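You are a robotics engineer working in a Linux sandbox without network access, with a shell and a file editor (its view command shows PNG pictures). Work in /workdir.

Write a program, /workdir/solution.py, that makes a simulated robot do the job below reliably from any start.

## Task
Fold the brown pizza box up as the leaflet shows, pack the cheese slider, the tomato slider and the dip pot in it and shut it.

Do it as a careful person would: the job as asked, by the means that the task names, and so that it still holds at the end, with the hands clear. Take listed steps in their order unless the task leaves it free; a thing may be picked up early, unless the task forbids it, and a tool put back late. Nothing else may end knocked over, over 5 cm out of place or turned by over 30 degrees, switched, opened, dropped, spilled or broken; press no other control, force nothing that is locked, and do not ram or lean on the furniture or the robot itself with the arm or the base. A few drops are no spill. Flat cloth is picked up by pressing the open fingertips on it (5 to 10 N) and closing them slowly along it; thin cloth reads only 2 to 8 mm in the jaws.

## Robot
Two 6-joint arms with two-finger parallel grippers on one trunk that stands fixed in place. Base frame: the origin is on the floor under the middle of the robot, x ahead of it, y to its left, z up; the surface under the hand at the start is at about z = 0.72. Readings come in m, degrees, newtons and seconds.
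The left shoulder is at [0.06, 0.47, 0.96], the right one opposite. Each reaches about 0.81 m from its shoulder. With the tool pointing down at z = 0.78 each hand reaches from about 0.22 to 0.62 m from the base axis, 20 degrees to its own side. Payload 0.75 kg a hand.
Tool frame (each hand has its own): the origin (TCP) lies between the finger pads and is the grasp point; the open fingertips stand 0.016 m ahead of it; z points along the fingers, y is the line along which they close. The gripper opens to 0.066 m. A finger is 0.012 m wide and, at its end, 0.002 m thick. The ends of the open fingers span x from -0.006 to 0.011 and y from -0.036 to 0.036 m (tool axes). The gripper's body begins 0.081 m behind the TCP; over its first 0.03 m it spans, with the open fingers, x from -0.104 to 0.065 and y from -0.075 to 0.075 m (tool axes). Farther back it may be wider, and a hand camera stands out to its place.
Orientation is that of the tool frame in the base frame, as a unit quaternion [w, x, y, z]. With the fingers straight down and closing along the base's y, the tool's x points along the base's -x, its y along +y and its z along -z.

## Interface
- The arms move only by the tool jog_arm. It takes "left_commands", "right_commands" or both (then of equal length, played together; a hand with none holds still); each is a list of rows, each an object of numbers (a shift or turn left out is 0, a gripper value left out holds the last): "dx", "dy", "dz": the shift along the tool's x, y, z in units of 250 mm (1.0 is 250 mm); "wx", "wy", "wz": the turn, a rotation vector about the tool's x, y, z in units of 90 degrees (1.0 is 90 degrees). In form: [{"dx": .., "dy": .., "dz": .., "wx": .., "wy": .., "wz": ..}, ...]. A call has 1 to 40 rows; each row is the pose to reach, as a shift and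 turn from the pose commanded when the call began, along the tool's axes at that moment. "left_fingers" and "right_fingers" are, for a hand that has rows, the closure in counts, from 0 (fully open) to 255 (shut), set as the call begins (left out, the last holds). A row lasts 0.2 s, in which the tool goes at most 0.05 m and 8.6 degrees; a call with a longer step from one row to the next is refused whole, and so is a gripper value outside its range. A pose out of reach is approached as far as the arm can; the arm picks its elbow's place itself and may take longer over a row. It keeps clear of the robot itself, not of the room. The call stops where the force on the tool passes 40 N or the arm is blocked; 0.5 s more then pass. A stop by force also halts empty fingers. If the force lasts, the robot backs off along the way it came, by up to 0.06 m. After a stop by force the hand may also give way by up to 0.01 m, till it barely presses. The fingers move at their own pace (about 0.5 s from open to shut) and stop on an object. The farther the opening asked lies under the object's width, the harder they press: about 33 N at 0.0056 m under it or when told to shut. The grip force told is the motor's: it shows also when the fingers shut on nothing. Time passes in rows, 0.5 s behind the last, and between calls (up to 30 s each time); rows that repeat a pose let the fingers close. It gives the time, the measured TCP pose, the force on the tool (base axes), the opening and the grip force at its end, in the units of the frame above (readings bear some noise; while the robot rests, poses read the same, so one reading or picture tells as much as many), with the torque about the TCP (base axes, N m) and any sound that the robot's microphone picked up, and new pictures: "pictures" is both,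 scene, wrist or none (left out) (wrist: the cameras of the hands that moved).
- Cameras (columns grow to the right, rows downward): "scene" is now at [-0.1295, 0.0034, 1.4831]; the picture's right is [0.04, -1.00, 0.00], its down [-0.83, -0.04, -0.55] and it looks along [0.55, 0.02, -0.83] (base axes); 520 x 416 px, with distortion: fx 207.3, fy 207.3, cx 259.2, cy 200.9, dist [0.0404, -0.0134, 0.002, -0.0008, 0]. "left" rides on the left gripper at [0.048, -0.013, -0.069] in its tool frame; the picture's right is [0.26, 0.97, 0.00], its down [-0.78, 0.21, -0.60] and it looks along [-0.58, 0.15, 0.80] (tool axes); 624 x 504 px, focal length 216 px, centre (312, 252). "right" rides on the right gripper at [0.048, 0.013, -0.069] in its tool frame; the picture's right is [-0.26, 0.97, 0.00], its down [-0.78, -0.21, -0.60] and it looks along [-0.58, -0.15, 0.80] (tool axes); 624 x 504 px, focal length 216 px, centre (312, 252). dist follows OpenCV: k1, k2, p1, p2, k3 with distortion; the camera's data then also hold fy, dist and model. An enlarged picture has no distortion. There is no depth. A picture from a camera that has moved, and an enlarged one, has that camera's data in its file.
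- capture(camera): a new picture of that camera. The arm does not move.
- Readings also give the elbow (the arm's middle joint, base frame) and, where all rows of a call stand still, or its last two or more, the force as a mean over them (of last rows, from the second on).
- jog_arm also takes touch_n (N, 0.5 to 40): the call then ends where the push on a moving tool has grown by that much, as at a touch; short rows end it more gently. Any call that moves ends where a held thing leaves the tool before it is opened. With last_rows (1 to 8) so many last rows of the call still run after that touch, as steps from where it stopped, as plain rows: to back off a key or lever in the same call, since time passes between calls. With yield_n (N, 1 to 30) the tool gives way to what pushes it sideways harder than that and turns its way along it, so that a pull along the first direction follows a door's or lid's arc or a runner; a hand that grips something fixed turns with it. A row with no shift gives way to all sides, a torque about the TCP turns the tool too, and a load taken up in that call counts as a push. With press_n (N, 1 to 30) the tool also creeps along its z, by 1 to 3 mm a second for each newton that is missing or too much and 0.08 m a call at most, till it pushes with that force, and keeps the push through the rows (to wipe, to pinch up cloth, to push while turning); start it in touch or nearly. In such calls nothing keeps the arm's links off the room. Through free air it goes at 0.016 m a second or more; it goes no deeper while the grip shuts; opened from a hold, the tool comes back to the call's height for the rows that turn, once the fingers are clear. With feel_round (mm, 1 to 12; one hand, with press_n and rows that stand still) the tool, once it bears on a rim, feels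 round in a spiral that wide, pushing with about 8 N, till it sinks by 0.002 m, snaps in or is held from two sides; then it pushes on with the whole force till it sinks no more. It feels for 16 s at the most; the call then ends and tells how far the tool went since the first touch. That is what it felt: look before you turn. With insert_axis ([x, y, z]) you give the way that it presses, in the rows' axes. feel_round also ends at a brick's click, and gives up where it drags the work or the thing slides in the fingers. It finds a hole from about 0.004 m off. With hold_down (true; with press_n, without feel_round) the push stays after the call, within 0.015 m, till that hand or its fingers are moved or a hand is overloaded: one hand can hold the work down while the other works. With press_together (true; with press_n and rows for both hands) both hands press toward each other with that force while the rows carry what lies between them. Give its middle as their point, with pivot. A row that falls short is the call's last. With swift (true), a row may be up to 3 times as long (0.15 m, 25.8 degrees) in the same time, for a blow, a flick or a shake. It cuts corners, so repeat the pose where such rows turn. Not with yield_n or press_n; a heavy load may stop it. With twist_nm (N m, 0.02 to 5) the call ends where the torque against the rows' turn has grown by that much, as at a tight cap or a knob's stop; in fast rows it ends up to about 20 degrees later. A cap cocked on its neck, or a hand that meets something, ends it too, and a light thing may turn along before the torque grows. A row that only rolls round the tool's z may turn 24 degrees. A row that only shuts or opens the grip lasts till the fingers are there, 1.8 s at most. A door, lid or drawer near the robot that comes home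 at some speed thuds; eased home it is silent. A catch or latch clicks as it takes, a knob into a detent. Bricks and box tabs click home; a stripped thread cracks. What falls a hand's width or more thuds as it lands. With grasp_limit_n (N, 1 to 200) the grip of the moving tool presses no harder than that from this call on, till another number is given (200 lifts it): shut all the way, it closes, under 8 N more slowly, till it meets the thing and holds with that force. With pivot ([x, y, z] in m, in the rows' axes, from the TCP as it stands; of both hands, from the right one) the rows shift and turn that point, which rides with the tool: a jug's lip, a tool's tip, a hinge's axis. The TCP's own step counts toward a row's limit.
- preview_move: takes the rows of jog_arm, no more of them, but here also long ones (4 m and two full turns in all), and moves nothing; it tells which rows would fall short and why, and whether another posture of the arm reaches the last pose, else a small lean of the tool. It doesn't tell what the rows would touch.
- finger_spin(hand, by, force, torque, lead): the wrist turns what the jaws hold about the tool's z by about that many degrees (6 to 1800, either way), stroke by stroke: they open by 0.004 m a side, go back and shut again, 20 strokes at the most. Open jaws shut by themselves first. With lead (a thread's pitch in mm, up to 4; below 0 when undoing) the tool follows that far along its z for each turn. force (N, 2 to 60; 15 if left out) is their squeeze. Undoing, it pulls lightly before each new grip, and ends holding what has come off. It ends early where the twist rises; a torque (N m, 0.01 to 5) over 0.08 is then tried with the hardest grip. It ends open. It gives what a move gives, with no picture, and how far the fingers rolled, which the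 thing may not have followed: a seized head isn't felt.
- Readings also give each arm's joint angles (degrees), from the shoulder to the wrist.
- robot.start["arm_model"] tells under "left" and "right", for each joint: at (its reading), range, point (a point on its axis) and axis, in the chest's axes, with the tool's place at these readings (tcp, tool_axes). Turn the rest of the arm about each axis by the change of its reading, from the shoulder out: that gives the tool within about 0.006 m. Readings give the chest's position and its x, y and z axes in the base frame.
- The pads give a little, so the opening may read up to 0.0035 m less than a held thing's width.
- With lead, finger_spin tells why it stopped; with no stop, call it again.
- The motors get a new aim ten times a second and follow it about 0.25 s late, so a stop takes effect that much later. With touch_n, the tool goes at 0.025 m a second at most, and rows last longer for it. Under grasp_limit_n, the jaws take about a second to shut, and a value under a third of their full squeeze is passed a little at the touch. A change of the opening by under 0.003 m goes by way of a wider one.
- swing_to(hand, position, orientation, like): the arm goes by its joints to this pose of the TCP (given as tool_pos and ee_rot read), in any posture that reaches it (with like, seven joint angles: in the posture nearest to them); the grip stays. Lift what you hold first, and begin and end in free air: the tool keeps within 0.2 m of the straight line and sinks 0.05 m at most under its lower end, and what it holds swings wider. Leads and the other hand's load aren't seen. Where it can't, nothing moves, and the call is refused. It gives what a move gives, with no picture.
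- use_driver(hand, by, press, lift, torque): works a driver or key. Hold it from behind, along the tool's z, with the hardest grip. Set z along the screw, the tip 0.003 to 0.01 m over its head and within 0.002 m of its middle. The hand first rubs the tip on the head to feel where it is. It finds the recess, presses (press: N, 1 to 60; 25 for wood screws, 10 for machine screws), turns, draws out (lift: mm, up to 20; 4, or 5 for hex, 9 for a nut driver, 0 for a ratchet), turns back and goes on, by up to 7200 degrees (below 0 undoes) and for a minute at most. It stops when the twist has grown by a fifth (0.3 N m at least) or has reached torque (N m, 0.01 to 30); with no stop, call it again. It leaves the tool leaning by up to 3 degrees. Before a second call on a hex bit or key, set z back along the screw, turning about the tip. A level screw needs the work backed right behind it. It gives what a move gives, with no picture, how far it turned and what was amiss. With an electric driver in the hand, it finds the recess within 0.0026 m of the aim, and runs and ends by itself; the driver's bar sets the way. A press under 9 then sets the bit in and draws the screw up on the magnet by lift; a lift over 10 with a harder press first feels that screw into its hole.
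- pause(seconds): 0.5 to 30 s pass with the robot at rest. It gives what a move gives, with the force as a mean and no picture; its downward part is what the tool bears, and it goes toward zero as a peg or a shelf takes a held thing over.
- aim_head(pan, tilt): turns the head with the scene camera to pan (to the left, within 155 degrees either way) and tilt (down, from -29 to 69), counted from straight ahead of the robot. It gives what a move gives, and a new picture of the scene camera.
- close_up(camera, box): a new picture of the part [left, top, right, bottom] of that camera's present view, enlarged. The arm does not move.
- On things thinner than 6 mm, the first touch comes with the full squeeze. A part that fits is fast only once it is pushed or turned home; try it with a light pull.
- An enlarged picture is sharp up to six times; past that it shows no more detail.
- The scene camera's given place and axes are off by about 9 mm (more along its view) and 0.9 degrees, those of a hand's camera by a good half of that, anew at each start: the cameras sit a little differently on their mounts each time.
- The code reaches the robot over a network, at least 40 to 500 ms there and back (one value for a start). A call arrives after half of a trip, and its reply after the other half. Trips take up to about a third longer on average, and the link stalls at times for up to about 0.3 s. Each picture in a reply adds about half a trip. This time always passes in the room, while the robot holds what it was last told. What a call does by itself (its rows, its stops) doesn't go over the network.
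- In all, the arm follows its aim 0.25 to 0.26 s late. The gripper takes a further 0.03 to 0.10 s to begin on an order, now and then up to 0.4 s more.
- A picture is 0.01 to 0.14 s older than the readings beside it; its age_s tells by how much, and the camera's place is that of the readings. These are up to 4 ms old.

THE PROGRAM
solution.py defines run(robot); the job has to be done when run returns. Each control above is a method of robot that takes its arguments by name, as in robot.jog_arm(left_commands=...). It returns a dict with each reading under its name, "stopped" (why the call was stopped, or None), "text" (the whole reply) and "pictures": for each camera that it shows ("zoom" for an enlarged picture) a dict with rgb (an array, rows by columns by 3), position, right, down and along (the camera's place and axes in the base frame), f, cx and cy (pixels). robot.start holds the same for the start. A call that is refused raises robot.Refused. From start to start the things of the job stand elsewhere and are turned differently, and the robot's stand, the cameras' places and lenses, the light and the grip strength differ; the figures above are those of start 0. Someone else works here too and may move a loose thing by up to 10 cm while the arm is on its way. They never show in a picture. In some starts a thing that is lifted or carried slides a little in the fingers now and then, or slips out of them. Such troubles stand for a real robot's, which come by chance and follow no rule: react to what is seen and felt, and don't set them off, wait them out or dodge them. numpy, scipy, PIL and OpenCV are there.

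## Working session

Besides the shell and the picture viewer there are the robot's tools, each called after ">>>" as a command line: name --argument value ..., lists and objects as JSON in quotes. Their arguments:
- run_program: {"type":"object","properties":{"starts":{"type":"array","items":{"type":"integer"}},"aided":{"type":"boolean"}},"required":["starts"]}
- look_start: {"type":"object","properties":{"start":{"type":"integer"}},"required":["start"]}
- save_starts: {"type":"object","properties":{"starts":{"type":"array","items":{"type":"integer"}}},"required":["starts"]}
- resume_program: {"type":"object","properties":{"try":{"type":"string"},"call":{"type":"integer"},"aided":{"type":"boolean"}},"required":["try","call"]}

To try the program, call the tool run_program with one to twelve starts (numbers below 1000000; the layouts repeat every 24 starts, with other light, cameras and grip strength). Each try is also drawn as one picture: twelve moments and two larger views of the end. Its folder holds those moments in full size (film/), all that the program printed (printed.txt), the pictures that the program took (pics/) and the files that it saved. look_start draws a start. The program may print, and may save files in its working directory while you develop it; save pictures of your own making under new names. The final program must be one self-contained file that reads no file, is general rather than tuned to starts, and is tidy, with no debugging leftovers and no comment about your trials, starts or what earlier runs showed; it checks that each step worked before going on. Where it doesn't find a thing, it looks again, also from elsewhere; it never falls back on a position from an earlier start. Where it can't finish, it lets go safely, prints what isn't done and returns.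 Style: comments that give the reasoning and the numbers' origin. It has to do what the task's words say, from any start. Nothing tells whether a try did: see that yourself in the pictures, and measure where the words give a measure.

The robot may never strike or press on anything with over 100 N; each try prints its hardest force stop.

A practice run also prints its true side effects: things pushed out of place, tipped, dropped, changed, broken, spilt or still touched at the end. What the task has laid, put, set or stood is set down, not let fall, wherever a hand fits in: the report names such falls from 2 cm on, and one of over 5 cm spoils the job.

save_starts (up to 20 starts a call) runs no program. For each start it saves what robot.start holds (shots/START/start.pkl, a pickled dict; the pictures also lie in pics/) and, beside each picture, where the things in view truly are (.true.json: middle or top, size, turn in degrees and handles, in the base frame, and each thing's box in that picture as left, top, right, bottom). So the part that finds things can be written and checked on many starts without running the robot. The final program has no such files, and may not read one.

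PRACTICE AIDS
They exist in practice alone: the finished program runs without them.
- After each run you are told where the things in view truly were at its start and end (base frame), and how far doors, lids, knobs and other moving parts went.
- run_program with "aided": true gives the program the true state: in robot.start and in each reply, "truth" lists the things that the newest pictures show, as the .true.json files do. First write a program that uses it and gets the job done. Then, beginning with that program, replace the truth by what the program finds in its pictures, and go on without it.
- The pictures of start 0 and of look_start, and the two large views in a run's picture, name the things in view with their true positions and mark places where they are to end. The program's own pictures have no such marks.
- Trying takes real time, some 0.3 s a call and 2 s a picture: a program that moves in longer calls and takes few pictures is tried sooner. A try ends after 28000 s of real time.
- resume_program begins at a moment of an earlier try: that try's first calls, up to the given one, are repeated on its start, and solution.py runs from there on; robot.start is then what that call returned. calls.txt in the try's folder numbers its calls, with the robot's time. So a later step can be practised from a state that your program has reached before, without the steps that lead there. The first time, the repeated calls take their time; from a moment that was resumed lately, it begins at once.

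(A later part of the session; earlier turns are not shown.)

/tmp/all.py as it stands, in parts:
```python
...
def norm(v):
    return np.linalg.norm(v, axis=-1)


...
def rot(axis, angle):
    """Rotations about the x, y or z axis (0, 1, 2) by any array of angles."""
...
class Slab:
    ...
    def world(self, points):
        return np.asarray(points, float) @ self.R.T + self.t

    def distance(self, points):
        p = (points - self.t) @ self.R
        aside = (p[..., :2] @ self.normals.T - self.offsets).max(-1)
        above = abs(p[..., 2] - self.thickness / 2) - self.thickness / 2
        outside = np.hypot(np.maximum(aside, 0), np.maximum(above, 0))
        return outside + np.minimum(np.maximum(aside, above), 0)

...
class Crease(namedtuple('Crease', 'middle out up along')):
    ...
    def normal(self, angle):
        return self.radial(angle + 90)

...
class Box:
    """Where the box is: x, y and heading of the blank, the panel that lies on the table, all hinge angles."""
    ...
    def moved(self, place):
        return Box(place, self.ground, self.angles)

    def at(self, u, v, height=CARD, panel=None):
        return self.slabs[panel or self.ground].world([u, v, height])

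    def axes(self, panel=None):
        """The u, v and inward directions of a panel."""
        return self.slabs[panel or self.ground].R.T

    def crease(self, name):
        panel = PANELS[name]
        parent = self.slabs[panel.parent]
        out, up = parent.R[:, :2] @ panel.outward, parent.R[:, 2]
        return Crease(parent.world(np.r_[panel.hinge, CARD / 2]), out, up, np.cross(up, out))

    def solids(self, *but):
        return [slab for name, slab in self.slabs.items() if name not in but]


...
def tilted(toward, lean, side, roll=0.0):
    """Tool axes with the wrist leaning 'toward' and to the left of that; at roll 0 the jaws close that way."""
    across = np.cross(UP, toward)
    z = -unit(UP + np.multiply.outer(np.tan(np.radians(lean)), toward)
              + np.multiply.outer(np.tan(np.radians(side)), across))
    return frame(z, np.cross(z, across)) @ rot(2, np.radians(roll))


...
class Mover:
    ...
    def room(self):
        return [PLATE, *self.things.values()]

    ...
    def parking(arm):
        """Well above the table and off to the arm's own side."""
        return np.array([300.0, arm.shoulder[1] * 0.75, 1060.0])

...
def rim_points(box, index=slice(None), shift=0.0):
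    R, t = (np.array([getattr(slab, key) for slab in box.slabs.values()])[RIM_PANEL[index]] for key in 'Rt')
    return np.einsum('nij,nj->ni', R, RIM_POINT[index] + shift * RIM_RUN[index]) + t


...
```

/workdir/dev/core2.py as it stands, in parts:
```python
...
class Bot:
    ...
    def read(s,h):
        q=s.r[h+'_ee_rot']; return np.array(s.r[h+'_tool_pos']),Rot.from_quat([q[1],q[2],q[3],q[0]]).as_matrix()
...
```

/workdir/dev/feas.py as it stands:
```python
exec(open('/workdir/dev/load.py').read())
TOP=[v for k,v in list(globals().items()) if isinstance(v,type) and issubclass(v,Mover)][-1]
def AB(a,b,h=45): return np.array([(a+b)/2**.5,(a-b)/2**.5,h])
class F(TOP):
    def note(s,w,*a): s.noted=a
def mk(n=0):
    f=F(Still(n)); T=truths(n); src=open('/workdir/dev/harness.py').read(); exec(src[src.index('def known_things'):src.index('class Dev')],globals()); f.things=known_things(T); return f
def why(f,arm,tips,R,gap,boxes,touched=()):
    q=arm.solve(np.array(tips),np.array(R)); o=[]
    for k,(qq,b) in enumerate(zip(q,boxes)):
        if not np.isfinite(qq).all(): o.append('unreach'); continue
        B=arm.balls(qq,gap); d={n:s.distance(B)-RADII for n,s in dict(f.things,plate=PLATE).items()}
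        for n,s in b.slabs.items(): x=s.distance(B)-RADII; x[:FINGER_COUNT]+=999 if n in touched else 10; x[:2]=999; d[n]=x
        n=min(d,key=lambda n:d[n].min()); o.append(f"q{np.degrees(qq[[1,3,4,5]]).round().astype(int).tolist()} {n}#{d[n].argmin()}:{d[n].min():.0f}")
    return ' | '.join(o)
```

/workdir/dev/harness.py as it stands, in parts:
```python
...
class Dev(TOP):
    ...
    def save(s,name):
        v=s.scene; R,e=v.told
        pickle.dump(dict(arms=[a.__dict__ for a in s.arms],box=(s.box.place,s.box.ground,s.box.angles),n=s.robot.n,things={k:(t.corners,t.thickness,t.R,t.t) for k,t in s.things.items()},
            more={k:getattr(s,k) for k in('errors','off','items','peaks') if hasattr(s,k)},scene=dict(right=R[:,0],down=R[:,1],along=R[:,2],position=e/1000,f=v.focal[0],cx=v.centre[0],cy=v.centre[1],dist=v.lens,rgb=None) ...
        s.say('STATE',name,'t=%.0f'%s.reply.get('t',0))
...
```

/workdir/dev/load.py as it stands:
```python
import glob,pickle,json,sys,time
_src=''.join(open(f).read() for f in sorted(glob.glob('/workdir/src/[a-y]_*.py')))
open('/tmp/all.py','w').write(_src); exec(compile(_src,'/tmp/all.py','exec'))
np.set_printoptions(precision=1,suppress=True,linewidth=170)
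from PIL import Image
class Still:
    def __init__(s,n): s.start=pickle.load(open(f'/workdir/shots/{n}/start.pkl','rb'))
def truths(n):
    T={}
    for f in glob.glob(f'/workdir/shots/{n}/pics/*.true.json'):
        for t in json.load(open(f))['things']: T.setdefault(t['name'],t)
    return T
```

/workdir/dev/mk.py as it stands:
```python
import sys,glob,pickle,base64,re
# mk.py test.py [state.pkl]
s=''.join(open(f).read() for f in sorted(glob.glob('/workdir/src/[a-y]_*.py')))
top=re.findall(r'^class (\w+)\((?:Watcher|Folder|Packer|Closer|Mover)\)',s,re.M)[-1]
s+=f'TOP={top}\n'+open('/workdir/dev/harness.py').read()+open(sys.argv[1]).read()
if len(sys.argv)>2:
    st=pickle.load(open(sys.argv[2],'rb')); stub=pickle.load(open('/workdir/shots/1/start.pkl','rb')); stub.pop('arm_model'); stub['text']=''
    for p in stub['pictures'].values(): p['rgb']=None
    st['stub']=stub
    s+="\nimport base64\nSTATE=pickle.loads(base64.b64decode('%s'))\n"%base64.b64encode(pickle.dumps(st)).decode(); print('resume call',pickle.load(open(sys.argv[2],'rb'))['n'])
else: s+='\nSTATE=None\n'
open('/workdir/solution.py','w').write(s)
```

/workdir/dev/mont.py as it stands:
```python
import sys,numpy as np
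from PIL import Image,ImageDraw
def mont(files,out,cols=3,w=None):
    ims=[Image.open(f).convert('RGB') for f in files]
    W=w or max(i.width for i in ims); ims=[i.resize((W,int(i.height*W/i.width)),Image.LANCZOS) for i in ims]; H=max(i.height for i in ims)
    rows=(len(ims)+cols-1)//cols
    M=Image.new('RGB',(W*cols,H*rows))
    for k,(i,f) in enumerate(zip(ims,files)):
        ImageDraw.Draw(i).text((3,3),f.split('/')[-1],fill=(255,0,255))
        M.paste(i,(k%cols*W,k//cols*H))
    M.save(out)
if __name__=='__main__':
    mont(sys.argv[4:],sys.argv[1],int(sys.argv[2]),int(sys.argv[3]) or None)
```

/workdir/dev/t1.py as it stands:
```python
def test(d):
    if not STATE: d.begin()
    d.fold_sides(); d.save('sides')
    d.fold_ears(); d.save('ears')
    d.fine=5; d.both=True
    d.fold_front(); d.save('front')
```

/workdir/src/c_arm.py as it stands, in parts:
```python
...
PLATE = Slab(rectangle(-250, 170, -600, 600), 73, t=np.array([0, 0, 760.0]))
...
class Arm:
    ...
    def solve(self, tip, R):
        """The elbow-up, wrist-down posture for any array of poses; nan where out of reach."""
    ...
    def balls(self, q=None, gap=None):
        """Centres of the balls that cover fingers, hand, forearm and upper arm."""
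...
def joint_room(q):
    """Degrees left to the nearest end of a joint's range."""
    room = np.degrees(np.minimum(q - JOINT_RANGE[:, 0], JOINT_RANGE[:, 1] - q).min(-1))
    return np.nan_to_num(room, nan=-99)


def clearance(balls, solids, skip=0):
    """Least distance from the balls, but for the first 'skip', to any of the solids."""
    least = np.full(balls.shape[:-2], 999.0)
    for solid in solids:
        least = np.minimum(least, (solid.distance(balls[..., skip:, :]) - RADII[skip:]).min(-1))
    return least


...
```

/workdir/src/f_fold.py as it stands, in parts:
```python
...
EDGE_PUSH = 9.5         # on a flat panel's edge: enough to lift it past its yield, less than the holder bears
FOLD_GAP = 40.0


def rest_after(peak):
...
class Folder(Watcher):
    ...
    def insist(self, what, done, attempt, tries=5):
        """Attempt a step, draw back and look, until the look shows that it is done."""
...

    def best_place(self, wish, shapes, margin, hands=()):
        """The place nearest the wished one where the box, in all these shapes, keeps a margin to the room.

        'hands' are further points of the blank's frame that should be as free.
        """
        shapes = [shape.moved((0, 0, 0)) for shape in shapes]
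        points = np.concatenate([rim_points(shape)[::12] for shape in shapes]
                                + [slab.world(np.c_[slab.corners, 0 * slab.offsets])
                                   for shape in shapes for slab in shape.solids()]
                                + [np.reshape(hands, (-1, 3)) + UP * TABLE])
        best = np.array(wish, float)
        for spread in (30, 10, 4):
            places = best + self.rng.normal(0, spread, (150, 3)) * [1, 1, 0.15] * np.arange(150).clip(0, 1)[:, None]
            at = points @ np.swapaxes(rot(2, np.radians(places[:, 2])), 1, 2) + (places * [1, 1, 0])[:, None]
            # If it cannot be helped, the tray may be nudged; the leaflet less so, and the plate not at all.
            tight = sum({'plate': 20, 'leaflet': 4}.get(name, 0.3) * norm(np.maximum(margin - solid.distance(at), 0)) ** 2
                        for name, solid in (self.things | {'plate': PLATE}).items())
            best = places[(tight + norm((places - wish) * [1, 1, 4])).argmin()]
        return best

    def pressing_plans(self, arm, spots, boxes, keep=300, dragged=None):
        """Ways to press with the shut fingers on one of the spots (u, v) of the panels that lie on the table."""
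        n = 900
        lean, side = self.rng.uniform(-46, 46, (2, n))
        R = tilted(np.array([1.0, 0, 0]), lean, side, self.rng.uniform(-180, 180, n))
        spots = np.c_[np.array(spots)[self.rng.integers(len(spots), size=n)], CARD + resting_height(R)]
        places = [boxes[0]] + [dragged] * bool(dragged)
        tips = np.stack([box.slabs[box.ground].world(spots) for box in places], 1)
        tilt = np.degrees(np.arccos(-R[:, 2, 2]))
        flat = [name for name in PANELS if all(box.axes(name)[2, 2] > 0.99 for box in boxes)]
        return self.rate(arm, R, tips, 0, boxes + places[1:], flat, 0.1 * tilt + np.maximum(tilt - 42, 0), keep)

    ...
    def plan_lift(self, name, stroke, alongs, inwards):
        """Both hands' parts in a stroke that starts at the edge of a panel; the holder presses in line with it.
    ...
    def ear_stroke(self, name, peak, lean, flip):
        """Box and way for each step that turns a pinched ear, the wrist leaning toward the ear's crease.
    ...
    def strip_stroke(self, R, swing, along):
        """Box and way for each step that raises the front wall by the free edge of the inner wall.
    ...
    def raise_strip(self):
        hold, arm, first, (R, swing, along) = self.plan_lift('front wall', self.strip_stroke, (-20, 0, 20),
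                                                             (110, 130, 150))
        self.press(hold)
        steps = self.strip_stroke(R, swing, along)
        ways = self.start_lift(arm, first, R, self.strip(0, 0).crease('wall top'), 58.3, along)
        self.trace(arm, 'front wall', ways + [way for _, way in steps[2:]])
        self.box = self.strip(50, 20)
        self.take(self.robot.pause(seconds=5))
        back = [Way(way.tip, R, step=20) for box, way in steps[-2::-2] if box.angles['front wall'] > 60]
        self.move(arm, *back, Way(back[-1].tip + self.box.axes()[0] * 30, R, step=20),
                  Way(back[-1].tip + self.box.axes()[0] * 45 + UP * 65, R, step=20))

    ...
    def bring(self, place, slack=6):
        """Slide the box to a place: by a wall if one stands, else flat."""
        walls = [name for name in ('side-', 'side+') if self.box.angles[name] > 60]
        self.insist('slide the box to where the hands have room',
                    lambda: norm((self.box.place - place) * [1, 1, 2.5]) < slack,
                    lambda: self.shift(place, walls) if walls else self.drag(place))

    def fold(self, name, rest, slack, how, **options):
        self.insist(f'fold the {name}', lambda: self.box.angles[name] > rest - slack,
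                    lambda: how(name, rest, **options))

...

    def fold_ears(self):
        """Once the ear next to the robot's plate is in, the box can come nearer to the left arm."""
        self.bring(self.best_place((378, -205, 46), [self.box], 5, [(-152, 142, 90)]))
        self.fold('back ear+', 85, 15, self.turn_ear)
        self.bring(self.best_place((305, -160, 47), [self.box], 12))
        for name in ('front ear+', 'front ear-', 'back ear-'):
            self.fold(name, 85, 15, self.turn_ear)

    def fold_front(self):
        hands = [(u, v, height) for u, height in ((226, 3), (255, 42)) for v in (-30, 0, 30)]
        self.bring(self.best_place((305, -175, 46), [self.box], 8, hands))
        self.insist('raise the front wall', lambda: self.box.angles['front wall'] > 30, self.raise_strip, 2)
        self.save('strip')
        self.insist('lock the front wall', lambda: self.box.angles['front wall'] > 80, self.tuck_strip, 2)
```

View /workdir/v/m.png

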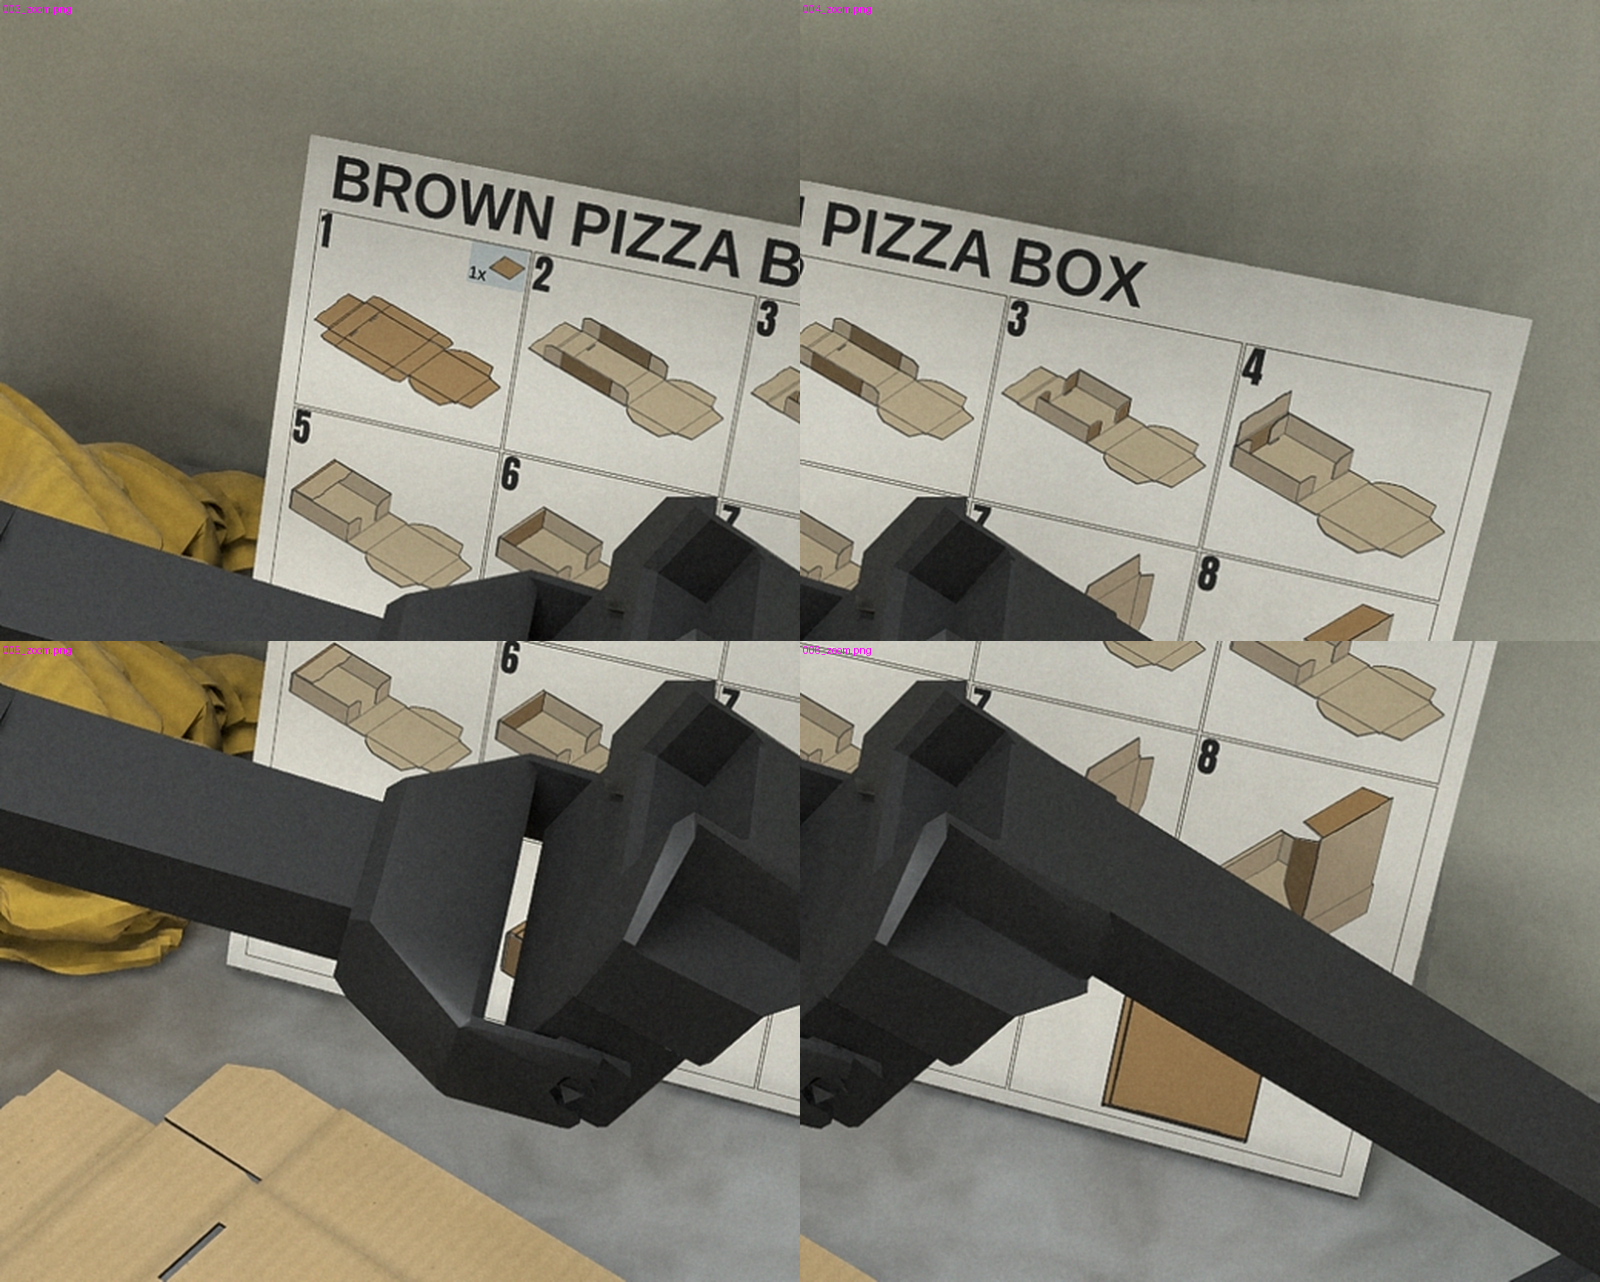

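```bash
cd /workdir; cat > /tmp/a.py <<'E'
exec(open('/workdir/dev/feas.py').read())
f=mk(1)
f.box=Box((305,-175,46),angles={'side+':82,'side-':82,'front ear+':80,'front ear-':80,'back ear+':80,'back ear-':80})
for a in f.arms: a.q=a.solve(f.parking(a),tilted(np.array([0,1.,0]),0.,0.,0.))
o=f.pair
def pair(a,b):
    r=o(a,b); print(len(a),len(b),a and (a[0].arm.name,round(a[0].score)),b and round(b[0].score),r[0]); return r
f.pair=pair
try: f.plan_lift('front wall', f.strip_stroke, (-20, 0, 20),(110, 130, 150))
except Miss as e: print(e)
cr=f.box.crease('front wall')
for side in(-15,15):
  for flip in (0,180):
    R=tilted(cr.out,np.array(15.),np.array(side*1.),flip*1.)
    st=f.strip_stroke(R,0,0); st=[st[k] for k in (0,4,8,12,16,21)]
    for arm in f.arms: print(arm.name,side,flip,why(f,arm,[w.tip for b,w in st],[R]*len(st),40,[b for b,w in st],['front wall','wall top','inner wall']))
for b,w in st: print(f.box.axes()@(w.tip-f.box.at(0,0,0)),b.angles['front wall'])
E
python3 /tmp/a.py
```

```text
0 194 [] 30 -inf
0 0 [] [] -inf
0 170 [] 30 -inf
0 0 [] [] -inf
0 177 [] 29 -inf
0 0 [] [] -inf
there is no room for both hands
left -15 0 unreach | unreach | unreach | unreach | unreach | unreach
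right -15 0 unreach | q[70, 14, 100, 90] tomato slider#4:47 | q[56, 14, 91, 87] inner wall#30:66 | q[49, 14, 85, 86] inner wall#30:53 | q[47, 14, 81, 85] inner wall#30:34 | q[45, 14, 76, 83] inner wall#30:24
left -15 180 unreach | unreach | unreach | unreach | unreach | unreach
right -15 180 unreach | q[70, 14, 100, -90] tomato slider#5:46 | q[56, 14, 91, -92] inner wall#27:58 | q[49, 14, 85, -94] inner wall#27:45 | q[47, 14, 81, -95] inner wall#27:30 | q[45, 14, 76, -96] inner wall#26:16
left 15 0 q[64, -16, 54, 1] tomato slider#6:-2 | q[60, -15, 59, -3] tomato slider#4:43 | q[60, -13, 62, -8] inner wall#26:58 | q[61, -12, 64, -11] inner wall#26:45 | q[64, -12, 64, -13] inner wall#26:30 | q[67, -11, 64, -15] inner wall#27:16
right 15 0 unreach | unreach | q[58, -12, 94, 97] inner wall#26:58 | q[50, -12, 87, 99] inner wall#26:45 | q[48, -12, 83, 100] inner wall#26:30 | q[46, -12, 78, 101] inner wall#27:16
left 15 180 q[63, -17, 52, -179] tomato slider#9:-2 | q[58, -15, 57, 177] tomato slider#5:41 | q[58, -13, 60, 173] inner wall#30:66 | q[59, -12, 61, 169] inner wall#30:53 | q[61, -12, 61, 168] inner wall#30:34 | q[64, -11, 61, 166] inner wall#30:24
right 15 180 unreach | unreach | q[58, -12, 94, -82] inner wall#30:66 | q[51, -12, 87, -81] inner wall#30:53 | q[48, -12, 83, -79] inner wall#30:34 | q[46, -12, 78, -78] inner wall#30:24
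[185.5   0.    5.2] 0.0
[164.4   0.   56.5] 11.25
[136.1  -0.   79. ] 30.0
[109.8   0.   82.8] 50.0
[93.9  0.  71.5] 67.75
[75.8  0.  58.9] 90.0
```

```bash
cd /workdir; python3 - <<'E'
import re
s=open('src/f_fold.py').read()
s=s.replace("self.strip_stroke, (-20, 0, 20),\n                                                             (110, 130, 150))","self.strip_stroke, (0, 22, 52),\n                                                             (110, 130, 150))")
s=s.replace("[(-152, 142, 90)]","[(-157, 147, 90)]")
s=s.replace("hands = [(u, v, height) for u, height in ((226, 3), (255, 42)) for v in (-30, 0, 30)]\n        self.bring(self.best_place((305, -175, 46)","hands = [(u, v, height) for u, height in ((226, 3), (258, 42)) for v in (35, 60, 85)]\n        self.bring(self.best_place((300, -170, 52)")
open('src/f_fold.py','w').write(s)
E
python3 dev/mk.py dev/t1.py; time python3 dev/dry.py 20 1 18 9
```

```text
== layout 20
-- cal t=64 cpu 1
team 85 apart 129: l 25 at [70 130] z [-23 -45] | r 30 at [-70 -130] z [-11 16]
team 87 apart 36: r 31 at [-0 -140] z [24 24] | l 25 at [20 58] z [-34 -37]
team 78 apart 35: l 20 at [35 141] z [-24 -34] | r 29 at [35 -43] z [4 19]
-- sides t=175 cpu 7
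team 48 apart 119: r 4 at [-130 105] z [13 -13] | l 14 at [165 80] z [-22 -43]
   CLOSE room 7 arms 119 ['right'] turn_ear <lambda>
   CLOSE room 7 arms 119 ['right'] pinch turn_ear
   CLOSE room 7 arms 119 ['right'] trace turn_ear
team 87 apart 39: l 26 at [130 105] z [-18 -16] | r 31 at [-40 -40] z [-2 14]
team 88 apart 37: r 28 at [127 -105] z [0 5] | l 29 at [178 80] z [-31 -23]
team 91 apart 177: r 31 at [-127 -105] z [0 5] | l 30 at [178 80] z [-10 -22]
-- ears t=334 cpu 10
team none
miss raise the front wall there is no room for both hands
Failed to raise the front wall (there is no room for both hands), looking again.
team none
miss raise the front wall there is no room for both hands
Failed to raise the front wall (there is no room for both hands), looking again.
GIVEUP could not raise the front wall
== layout 1
-- cal t=55 cpu 12
team 89 apart 140: l 29 at [175 75] z [-25 -22] | r 30 at [-75 -80] z [-11 0]
team 74 apart 66: r 16 at [70 -140] z [-25 22] | l 28 at [70 58] z [-36 -37]
team 78 apart 34: l 20 at [35 141] z [-23 -30] | r 28 at [15 -43] z [15 5]
-- sides t=164 cpu 18
team 53 apart 36: r 15 at [-130 105] z [13 -13] | l 8 at [165 80] z [1 -32]
team 84 apart 41: l 24 at [130 105] z [-18 -16] | r 30 at [-40 -40] z [1 15]
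team 86 apart 47: r 28 at [127 -105] z [-0 5] | l 28 at [165 80] z [-27 -29]
team 92 apart 155: r 31 at [-127 -105] z [-0 5] | l 30 at [165 68] z [-3 -24]
-- ears t=333 cpu 20
team 48 apart 32: l -10 at [193 52] z [-23 -46] | r 28 at [-58 32] z [-10 30]
   CLOSE room 6 arms 99 ['left', 'right'] engage_edge start_lift
-- strip t=388 cpu 21
team 70 apart 23: l 17 at [192 15] z [-0 -44] | r 30 at [-40 -20] z [9 17]
-- front t=428 cpu 22
== layout 18
-- cal t=66 cpu 23
team 88 apart 124: l 27 at [70 130] z [-24 -39] | r 30 at [-75 -80] z [-3 -9]
team 84 apart 36: r 27 at [35 -140] z [25 18] | l 26 at [55 58] z [-50 -39]
team 80 apart 33: l 22 at [35 140] z [-24 -25] | r 29 at [35 -43] z [3 19]
-- sides t=177 cpu 28
team 62 apart 91: r 6 at [-130 105] z [13 -13] | l 26 at [190 80] z [-19 -47]
   CLOSE room 8 arms 90 ['right'] turn_ear <lambda>
   CLOSE room 8 arms 91 ['right'] pinch turn_ear
   CLOSE room 8 arms 91 ['right'] trace turn_ear
team 84 apart 36: l 24 at [132 105] z [-26 -21] | r 31 at [-40 -40] z [-10 5]
team 89 apart 34: r 30 at [127 -105] z [0 5] | l 30 at [190 80] z [-27 -7]
team 92 apart 169: r 31 at [-127 -105] z [0 5] | l 31 at [190 80] z [-1 -8]
-- ears t=344 cpu 30
team 75 apart 43: l 15 at [193 52] z [-24 -25] | r 30 at [-59 32] z [-10 31]
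-- strip t=397 cpu 31
team 79 apart 30: l 22 at [192 -0] z [-0 -41] | r 26 at [-60 -20] z [10 -15]
-- front t=437 cpu 32
== layout 9
-- cal t=66 cpu 33
team 88 apart 117: l 28 at [120 130] z [8 -24] | r 30 at [-120 -130] z [-12 7]
team 87 apart 34: r 30 at [35 -140] z [-23 25] | l 27 at [55 58] z [-19 -39]
team 79 apart 35: l 20 at [35 141] z [-24 -34] | r 29 at [35 -43] z [4 18]
-- sides t=177 cpu 39
team 48 apart 118: r 6 at [-130 105] z [13 -13] | l 12 at [165 80] z [-21 -44]
   CLOSE room 8 arms 118 ['right'] turn_ear <lambda>
   CLOSE room 8 arms 118 ['right'] pinch turn_ear
   CLOSE room 8 arms 118 ['right'] trace turn_ear
team 88 apart 39: l 27 at [130 105] z [-18 -16] | r 31 at [-40 -40] z [-1 14]
team 88 apart 37: r 28 at [127 -105] z [0 5] | l 29 at [178 80] z [-32 -22]
team 92 apart 160: r 31 at [-127 -105] z [0 5] | l 30 at [178 80] z [-6 -18]
-- ears t=340 cpu 42
team 78 apart 44: l 18 at [193 52] z [-24 -25] | r 30 at [-58 32] z [-9 31]
-- strip t=392 cpu 43
team 77 apart 28: l 22 at [192 15] z [-0 -44] | r 28 at [-20 -40] z [15 5]
-- front t=431 cpu 44
real	0m44.213s
user	0m43.829s
sys	0m0.520s
```

```bash
cd /workdir; python3 - <<'E'
s=open('src/f_fold.py').read()
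a=s.index("    def best_place("); b=s.index("    def pressing_plans(")
s=s[:a]+'''    def best_place(self, wish, shapes, margin, works=()):
        """The place nearest the wished one where the box, in all these shapes, keeps a margin to the room.

        'works' are (arm, opening, tips, axes) at the box where it is now, of which one should be possible there.
        """
        here = self.box.place
        points = np.concatenate([rim_points(shape)[::12] for shape in shapes]
                                + [slab.world(np.c_[slab.corners, 0 * slab.offsets])
                                   for shape in shapes for slab in shape.solids()])
        best = np.array(wish, float)
        for spread in (35, 25, 10, 4):
            places = best + self.rng.normal(0, spread, (200, 3)) * [1, 1, 0.18] * np.arange(200).clip(0, 1)[:, None]
            turns = rot(2, np.radians(places[:, 2] - here[2]))

            def there(points):
                return (points - here * [1, 1, 0]) @ np.swapaxes(turns, 1, 2) + (places * [1, 1, 0])[:, None]

            # If it cannot be helped, the tray may be nudged; the leaflet less so, and the plate not at all.
            cost = norm((places - wish) * [1, 1, 4]) + sum(
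                {'plate': 20, 'leaflet': 4}.get(name, 0.3) * norm(np.maximum(margin - solid.distance(there(points)), 0)) ** 2
                for name, solid in (self.things | {'plate': PLATE}).items())
            hardships = []
            for arm, gap, tips, R in works:
                q = arm.solve(there(tips), turns[:, None] @ R)
                clear = np.nan_to_num(clearance(arm.balls(q, gap), self.room()))
                hardships.append((np.maximum(6 - joint_room(q), 0) ** 2 + np.maximum(14 - clear, 0) ** 2).max(1))
            best = places[(cost + 2 * np.min(hardships or [0], axis=0)).argmin()]
        return best

'''+s[b:]
a=s.index("    def fold_ears(")
s=s[:a]+'''    def fold_ears(self):
        """Once the ear next to the robot's plate is in, the box can come nearer to the left arm."""
        way = self.ear_stroke('back ear+', 90, np.array([9.0]), np.array([1]))[0][1]
        self.bring(self.best_place((378, -205, 46), [self.box], 5, [(self.right, 20, way.tip, way.R)]))
        self.fold('back ear+', 85, 15, self.turn_ear)
        self.bring(self.best_place((305, -160, 47), [self.box], 12))
        for name in ('front ear+', 'front ear-', 'back ear-'):
            self.fold(name, 85, 15, self.turn_ear)

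    def fold_front(self):
        out = self.box.axes()[0]
        works = [(arm, FOLD_GAP, self.box.at(193, v)[None], tilted(out, 12.0, 0.0)[None])
                 for arm in self.arms for v in STRIP_SPOTS]
        self.bring(self.best_place((310, -175, 48), [self.box], 8, works))
        self.insist('raise the front wall', lambda: self.box.angles['front wall'] > 30, self.raise_strip, 2)
        self.save('strip')
        self.insist('lock the front wall', lambda: self.box.angles['front wall'] > 80, self.tuck_strip, 2)
'''
s=s.replace("self.strip_stroke, (0, 22, 52),\n","self.strip_stroke, STRIP_SPOTS,\n")
s=s.replace("FOLD_GAP = 40.0\n","FOLD_GAP = 40.0\nSTRIP_SPOTS = (-52, 0, 52, 82)      # along the inner wall's edge: on a tab or clear of both\n")
open('src/f_fold.py','w').write(s)
E
cat > /tmp/a.py <<'E'
exec(open('/workdir/dev/feas.py').read())
for n in (0,1,7,9,11,17,19,20,22,23,3,5):
  f=mk(n)
  f.box=Box((305,-175,46),angles={'side+':82,'side-':82,'front ear+':80,'front ear-':80,'back ear+':80,'back ear-':80})
  for a in f.arms: a.q=a.solve(f.parking(a),tilted(np.array([0,1.,0]),0.,0.,0.))
  out = f.box.axes()[0]
  works = [(arm, FOLD_GAP, f.box.at(193, v)[None], tilted(out, 12.0, 0.0)[None]) for arm in f.arms for v in STRIP_SPOTS]
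  p=f.best_place((310, -175, 48), [f.box], 8, works); f.box=f.box.moved(p)
  try:
    h,arm,first,(R,sw,al)=f.plan_lift('front wall', f.strip_stroke, STRIP_SPOTS,(110, 130, 150)); sc,w,h=f.noted
    print(n,p,round(sc),arm.name,al,round(w.score),round(h.score))
  except Miss as e: print(n,p,e)
E
time python3 /tmp/a.py
```

```text
0 [ 315.9 -173.2   48.3] 78 left 82 20 27
1 [ 315.6 -173.    48.4] 73 left 82 16 27
7 [ 315.5 -175.7   48.2] 75 left 82 17 27
9 [ 315.5 -175.6   48.3] 77 left 82 20 27
11 [ 315.7 -175.6   47.7] 77 left 82 20 27
17 [ 316.6 -195.7   47.8] 43 left 82 -14 27
19 [ 315.6 -205.5   50.2] 64 left 82 8 26
20 [ 315.7 -176.4   46.7] 76 left 82 19 27
22 [ 315.7 -205.4   48.4] 54 left 82 -3 27
23 [ 315.9 -173.2   48.3] 78 left 82 20 27
3 [ 315.9 -173.2   48.3] 78 left 82 20 27
5 [ 315.9 -173.2   48.3] 78 left 82 20 27
real	0m20.161s
user	0m19.922s
sys	0m0.292s
```

```bash
cd /workdir; python3 - <<'E'
s=open('src/f_fold.py').read()
s=s.replace('''        out = self.box.axes()[0]
        works = [(arm, FOLD_GAP, self.box.at(193, v)[None], tilted(out, 12.0, 0.0)[None])
                 for arm in self.arms for v in STRIP_SPOTS]
''','''        R = tilted(self.box.axes()[0], np.array([10, 15]), np.array([-3, 20]))
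        works = [(self.left, FOLD_GAP, np.array([self.box.at(193, v)] * 2), R) for v in STRIP_SPOTS]
''')
s=s.replace("STRIP_SPOTS = (-52, 0, 52, 82) ","STRIP_SPOTS = (22, 52, 82) ")
open('src/f_fold.py','w').write(s)
E
python3 dev/mk.py dev/t1.py runs/030_start1/state_sides.pkl; N=8 python3 dev/crash.py
```

```text
resume call 128
232    l tip [96 11 31] err [12 -4 1] ff [4 0 -2] F [-0 1 0] gap 21.2 grip 0.0
233    l tip [99 10 31] err [14 -5 2] ff [5 -0 -1] F [-0 1 0] gap 17.5 grip 0.0
234    l tip [86 9 48] err [-2 -6 20] ff [0 0 0] F [-0 1 0] gap 2.0 grip 0.0
235    l tip [35 28 40] err [-53 13 12] ff [-6 0 0] F [-0 1 0] gap 2.0 grip 0.0
236    l tip [81 12 37] err [-7 -3 9] ff [0 0 0] F [-0 1 0] gap 2.0 grip 0.0
238 STATE front t=252
238 END t=252
```

>>> resume_program --try "030_start1" --call 128 --aided true

```text
start 1: the program ran to its end; ended at 624 s after 137 calls; force stops 0; side effects: slider box inner is still touched; picture: runs/034_start1/film.png
truly, at the start (base frame, m): brown pizza box middle [0.288, -0.219, 0.721], turned 149.0 degrees; cheese slider middle [0.539, 0.097, 0.745], turned 143.0 degrees; brown pizza box inside top [0.287, -0.221, 0.723], turned 149.0 degrees; tomato slider middle [0.487, 0.027, 0.745], turned -177.0 degrees; dip pot middle [0.592, 0.168, 0.738], turned 143.0 degrees; brown pizza box front wall middle [0.35, -0.118, 0.721], turned to -0.0 degrees (shut 90.0, open 0.0); brown pizza box left front ear middle [0.455, -0.184, 0.721], turned to -0.0 degrees (shut 90.0, open 0.0); brown pizza box left side middle [0.394, -0.284, 0.721], turned to 0.0 degrees (shut 90.0, open 0.0); brown pizza box wall top middle [0.366, -0.091, 0.721], turned to -0.0 degrees (shut 90.0, open 0.0); brown pizza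 box inner wall middle [0.382, -0.065, 0.721], turned to -0.0 degrees (shut 90.0, open 0.0); brown pizza box right front ear middle [0.243, -0.055, 0.721], turned to -0.0 degrees (shut 90.0, open 0.0); order tray middle [0.539, 0.097, 0.724], turned 143.0 degrees; brown pizza box back wall middle [0.226, -0.321, 0.721], turned to -0.0 degrees (shut 90.0, open 0.0); brown pizza box right side middle [0.182, -0.155, 0.721], turned to 0.0 degrees (shut 90.0, open 0.0); brown pizza box left back ear middle [0.333, -0.384, 0.721], turned to 0.0 degrees (shut 90.0, open 0.0); pizza box leaflet middle [0.407, -0.51, 0.853], turned -131.0 degrees
truly, at the end (base frame, m): brown pizza box middle [0.317, -0.184, 0.721], turned 137.0 degrees; cheese slider middle [0.552, 0.106, 0.745], turned 146.0 degrees; brown pizza box inside top [0.315, -0.185, 0.723], turned 137.0 degrees; tomato slider middle [0.502, 0.034, 0.745], turned -174.0 degrees; dip pot middle [0.601, 0.179, 0.738], turned 146.0 degrees; brown pizza box inner wall middle [0.368, -0.128, 0.801], turned to 7.1 degrees (shut 90.0, open 0.0); brown pizza box wall top middle [0.382, -0.113, 0.779], turned to 42.6 degrees (shut 90.0, open 0.0); brown pizza box front wall middle [0.381, -0.114, 0.749], turned to 83.3 degrees (shut 90.0, open 0.0); brown pizza box left back ear middle [0.307, -0.304, 0.755], turned to 76.8 degrees (shut 90.0, open 0.0); brown pizza box right front ear middle [0.323, -0.068, 0.755], turned to 87.8 degrees (shut 90.0, open 0.0); brown pizza box left side middle [0.392, -0.253, 0.748], turned to 77.0 degrees (shut 90.0, open 0.0); brown pizza box back wall middle [0.236, -0.271, 0.721], turned to 0.0 degrees (shut 90.0, open 0.0); brown pizza box right side middle [0.241, -0.114, 0.748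], turned to 77.2 degrees (shut 90.0, open 0.0); brown pizza box right back ear middle [0.198, -0.202, 0.755], turned to 77.8 degrees (shut 90.0, open 0.0); brown pizza box lid middle [0.158, -0.355, 0.721], turned to -0.0 degrees (shut 90.0, open 0.0); brown pizza box left lid wing middle [0.239, -0.435, 0.722], turned to 0.1 degrees (shut 90.0, open 0.0)
truly, parts that move: brown pizza box front wall turns from 90 (shut) to 0 (open) degrees: -0 at the start, -0.5 to 102 on the way, 83.3 at the end; brown pizza box left front ear turns from 90 (shut) to 0 (open) degrees: -0 at the start, -0.4 to 147.4 on the way, 87.8 at the end; brown pizza box left side turns from 90 (shut) to 0 (open) degrees: 0 at the start, 0 to 86.7 on the way, 77 at the end; brown pizza box wall top turns from 90 (shut) to 0 (open) degrees: -0 at the start, -0.6 to 67.3 on the way, 42.6 at the end; brown pizza box inner wall turns from 90 (shut) to 0 (open) degrees: -0 at the start, -0 to 17.6 on the way, 7.1 at the end; brown pizza box right front ear turns from 90 (shut) to 0 (open) degrees: -0 at the start, -2.6 to 147.6 on the way, 87.8 at the end; brown pizza box back wall turns from 90 (shut) to 0 (open) degrees: -0 at the start, -0.9 to 0.1 on the way, 0 at the end; brown pizza box right side turns from 90 (shut) to 0 (open) degrees: 0 at the start, 0 to 89.1 on the way, 77.2 at the end
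```

```bash
cd /workdir; cat $(ls -d runs/*|tail -1)/log.txt | cut -c1-210
```

```text
128 STATE sides t=0
133   pinch r tip [2 100 32] err [-1 -1 -0] ff [0 0 0] F [1 1 2] gap 2.1 grip 14.4
139    T look [ 393.4 -212.1   39.5]  BE+=-1 FE+=-1 FW=1 S+=82 S-=83
139 team 53 apart 109: r 19 at [-129 103] z [9 -11] | l 4 at [165 80] z [1 -48]
146   pinch r tip [-129 100 39] err [-0 -3 -1] ff [0 0 0] F [0 -0 7] gap 2.1 grip 14.2
147   back ear+ r tip [-57 77 40] err [-3 1 -2] ff [0 0 0] F [-6 -1 5] gap 2.3 grip 14.4
153    T look [ 394.  -212.2   39.9]  BE+=78 FE+=-1 S+=82 S-=82
158   pinch r tip [42 99 33] err [-1 -1 0] ff [0 0 0] F [1 1 3] gap 2.1 grip 14.6
164    T look [ 322.1 -160.6   46.4]  BE+=78 FE+=-1 S+=82 S-=82
164 team 88 apart 62: l 28 at [130 103] z [-18 -16] | r 30 at [-40 -40] z [2 24]
171   pinch l tip [133 103 38] err [2 -0 -2] ff [0 0 0] F [1 2 0] gap 2.6 grip 13.6
172   front ear+ l tip [48 76 42] err [-4 0 -0] ff [0 0 0] F [-2 -1 -0] gap 2.6 grip 14.2
178    T look [ 322.9 -159.9   46.4]  BE+=78 FE+=77 S+=83 S-=82
178 team 88 apart 34: r 29 at [126 -103] z [4 2] | l 29 at [190 80] z [-32 -27]
185   pinch r tip [126 -98 38] err [-1 5 -1] ff [0 0 0] F [4 0 6] gap 2.1 grip 17.5
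186   front ear- r tip [55 -78 41] err [-1 1 -1] ff [0 0 0] F [3 1 -3] gap 2.1 grip 16.8
192    T look [ 324.5 -161.3   46.8]  BE+=78 FE+=77 FE-=77 S+=83 S-=84
192 team 91 apart 155: r 31 at [-127 -102] z [-0 5] | l 31 at [178 80] z [3 -19]
199   pinch r tip [-128 -100 40] err [-1 2 -0] ff [0 0 0] F [0 0 2] gap 2.1 grip 14.0
200   back ear- r tip [-57 -76 42] err [-2 1 0] ff [0 0 0] F [-4 1 1] gap 2.1 grip 14.5
206    T look [ 324.5 -161.3   46.8]  BE+=78 BE-=77 FE+=77 FE-=77 IW=1 S+=83 S-=84 WT=-1
206 STATE ears t=484
210   pinch r tip [-2 -101 32] err [1 -1 -0] ff [0 0 0] F [-0 -1 5] gap 2.1 grip 14.3
216    T look [ 317.5 -176.9   47.6]  BE+=78 BE-=77 FE+=77 FE-=77 IW=1 S+=83 S-=83 WT=-1
216 team 67 apart 30: l 11 at [193 82] z [-25 -32] | r 26 at [-19 62] z [8 39]
223   FW=3 WT=2 IW=2 S+=83 S-=83 l tip [183 88 13] err [-2 1 -3] ff [-10 0 -1] F [8 -3 -3] gap 41.3 grip 4.2
224   FW=3 WT=10 IW=10 S+=83 S-=83 l tip [178 88 29] err [-1 1 -2] ff [-9 -0 -3] F [14 -1 -0] gap 41.9 grip 6.1
225   FW=17 WT=23 IW=18 S+=83 S-=83 l tip [150 91 51] err [-15 9 -6] ff [-4 -0 -2] F [4 1 -2] gap 40.6 grip 1.8
226   FW=40 WT=18 IW=13 S+=82 S-=82 l tip [129 86 78] err [1 4 -4] ff [-1 -0 1] F [3 0 -4] gap 40.3 grip 1.0
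227   FW=62 WT=16 IW=10 S+=78 S-=79 l tip [100 80 83] err [-1 -2 4] ff [-2 0 0] F [4 3 3] gap 40.3 grip 1.6
228   FW=90 WT=11 IW=6 S+=78 S-=78 l tip [71 83 70] err [-12 1 6] ff [-3 -0 -0] F [4 5 5] gap 40.3 grip 0.4
229   FW=95 WT=11 IW=6 S+=77 S-=78 l tip [65 83 69] err [-11 1 11] ff [-4 -0 -1] F [8 11 11] gap 40.6 grip 1.5
235    T look [ 317.5 -176.7   47.6]  BE+=78 BE-=77 FE+=77 FE-=77 FW=55 IW=6 S+=75 S-=70 WT=9
235 STATE strip t=558
235 team 69 apart 29: l 8 at [188 15] z [-0 -47] | r 32 at [-40 -40] z [-1 1]
241   FW=60 WT=9 IW=6 S+=75 S-=70 l tip [166 15 66] err [-2 0 2] ff [0 0 0] F [0 -2 -3] gap 66.0 grip 0.0
242   FW=76 WT=10 IW=6 S+=75 S-=70 l tip [138 17 73] err [-12 2 2] ff [-2 0 0] F [1 -2 -2] gap 65.8 grip 0.2
243   FW=90 WT=11 IW=7 S+=75 S-=70 l tip [114 19 76] err [-12 4 1] ff [-2 0 -1] F [3 7 0] gap 65.8 grip 0.1
244   FW=94 WT=15 IW=9 S+=75 S-=71 l tip [105 18 72] err [-7 3 1] ff [-2 0 -1] F [3 6 3] gap 65.8 grip 0.1
245   FW=96 WT=21 IW=14 S+=75 S-=71 l tip [98 18 68] err [-6 3 3] ff [-1 -0 -2] F [4 7 5] gap 65.8 grip 0.0
246   FW=96 WT=24 IW=15 S+=74 S-=71 l tip [96 15 64] err [-2 -0 6] ff [-1 0 -3] F [4 7 7] gap 66.0 grip 0.0
247   FW=97 WT=31 IW=16 S+=74 S-=70 l tip [93 14 60] err [-2 -1 8] ff [-0 -0 -3] F [3 7 8] gap 66.0 grip 0.1
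248   FW=98 WT=35 IW=16 S+=74 S-=70 l tip [91 13 59] err [1 -2 6] ff [-0 0 -3] F [3 6 6] gap 59.0 grip 0.7
249   FW=98 WT=37 IW=15 S+=74 S-=69 l tip [88 13 59] err [4 -2 5] ff [-0 0 -3] F [3 6 7] gap 52.0 grip 0.1
250   FW=100 WT=39 IW=15 S+=74 S-=68 l tip [86 12 59] err [6 -3 4] ff [-0 0 -3] F [5 9 6] gap 46.0 grip 0.0
251   FW=100 WT=40 IW=14 S+=74 S-=68 l tip [83 12 59] err [7 -3 5] ff [0 0 -3] F [3 9 8] gap 40.8 grip 0.1
252   FW=102 WT=44 IW=14 S+=74 S-=69 l tip [81 10 59] err [6 -5 12] ff [1 0 -3] F [6 10 12] gap 38.0 grip 0.3
253   FW=102 WT=50 IW=14 S+=73 S-=71 l tip [78 8 59] err [2 -7 19] ff [2 -0 -3] F [4 10 15] gap 33.3 grip 1.1
254   FW=102 WT=53 IW=13 S+=73 S-=72 l tip [77 6 61] err [-2 -9 25] ff [3 0 -3] F [3 12 18] gap 29.6 grip 1.1
255   FW=102 WT=55 IW=13 S+=73 S-=72 l tip [75 6 61] err [-6 -9 29] ff [4 -0 -2] F [2 12 19] gap 26.0 grip 0.6
256   FW=102 WT=57 IW=12 S+=73 S-=73 l tip [74 5 61] err [-9 -10 31] ff [4 0 -2] F [2 12 20] gap 22.1 grip 1.1
257   FW=99 WT=62 IW=11 S+=74 S-=74 l tip [76 2 62] err [-9 -13 33] ff [5 0 -1] F [-2 5 18] gap 17.4 grip 1.0
258   FW=92 WT=67 IW=10 S+=75 S-=74 l tip [75 2 64] err [-13 -13 36] ff [0 0 0] F [-3 -5 10] gap 0.0 grip 23.4
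259   FW=97 WT=65 IW=9 S+=78 S-=78 l tip [69 3 63] err [-20 -12 35] ff [-6 0 0] F [9 3 13] gap 0.0 grip 22.6
260   FW=97 WT=65 IW=9 S+=77 S-=77 l tip [69 3 62] err [-19 -12 34] ff [0 0 0] F [-1 0 14] gap 0.0 grip 22.5
265    T look [ 318.1 -177.4   47.4]  BE+=78 BE-=77 FE+=88 FE-=88 FW=83 IW=7 S+=77 S-=77 WT=43
265 STATE front t=622
265 END t=622
```

```bash
cd /workdir; ls runs/034_start1/pics | grep png | tr '\n' ' '; cd runs/034_start1/pics; python3 ../../../dev/mont.py /workdir/v/m.png 3 624 229_left.png 232_left.png 244_left.png 248_left.png 252_left.png 256_left.png 2>&1 | tail -1
```

```text
168_zoom.png 178_left.png 179_right.png 180_zoom.png 194_left.png 195_right.png 196_zoom.png 206_left.png 207_right.png 208_zoom.png 222_left.png 223_right.png 224_zoom.png 237_left.png 238_right.png 239_zoom.png 252_left.png 253_right.png 254_zoom.png 263_left.png 264_right.png 265_zoom.png 273_left.png 273_right.png 273_scene.png 274_left.png 274_right.png 274_scene.png 275_left.png 275_right.png 275_scene.png 276_left.png 276_right.png 276_scene.png 277_left.png 277_right.png 277_scene.png 278_left.png 278_right.png 278_scene.png 279_left.png 279_right.png 279_scene.png 283_left.png 284_right.png 285_zoom.png 291_left.png 291_scene.png 292_left.png 292_right.png 292_scene.png 293_left.png 293_right.png 293_scene.png 294_left.png 294_right.png 294_scene.png 295_left.png 295_right.png 295_scene.png 296_left.png 296_right.png 296_scene.png 297_left.png 297_right.png 297_scene.png 298_left.png 298_right.png 298_scene.png 299_left.png 299_right.png 299_scene.png 300_left.png 300_right.png 300_scene.png 301_left.png 301_right.png 301_scene.png 302_left.png 302_right.png 302_scene.png 303_left.png 303_right.png 303_scene.png 304_left.png 304_right.png 304_scene.png 305_left.png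 305_right.png 305_scene.png 306_left.png 306_right.png 306_scene.png 307_left.png 307_right.png 307_scene.png 308_left.png 308_scene.png 309_left.png 309_right.png 309_scene.png 310_left.png 310_scene.png 313_left.png 314_right.png 315_zoom.png FileNotFoundError: [Errno 2] No such file or directory: '229_left.png'
```

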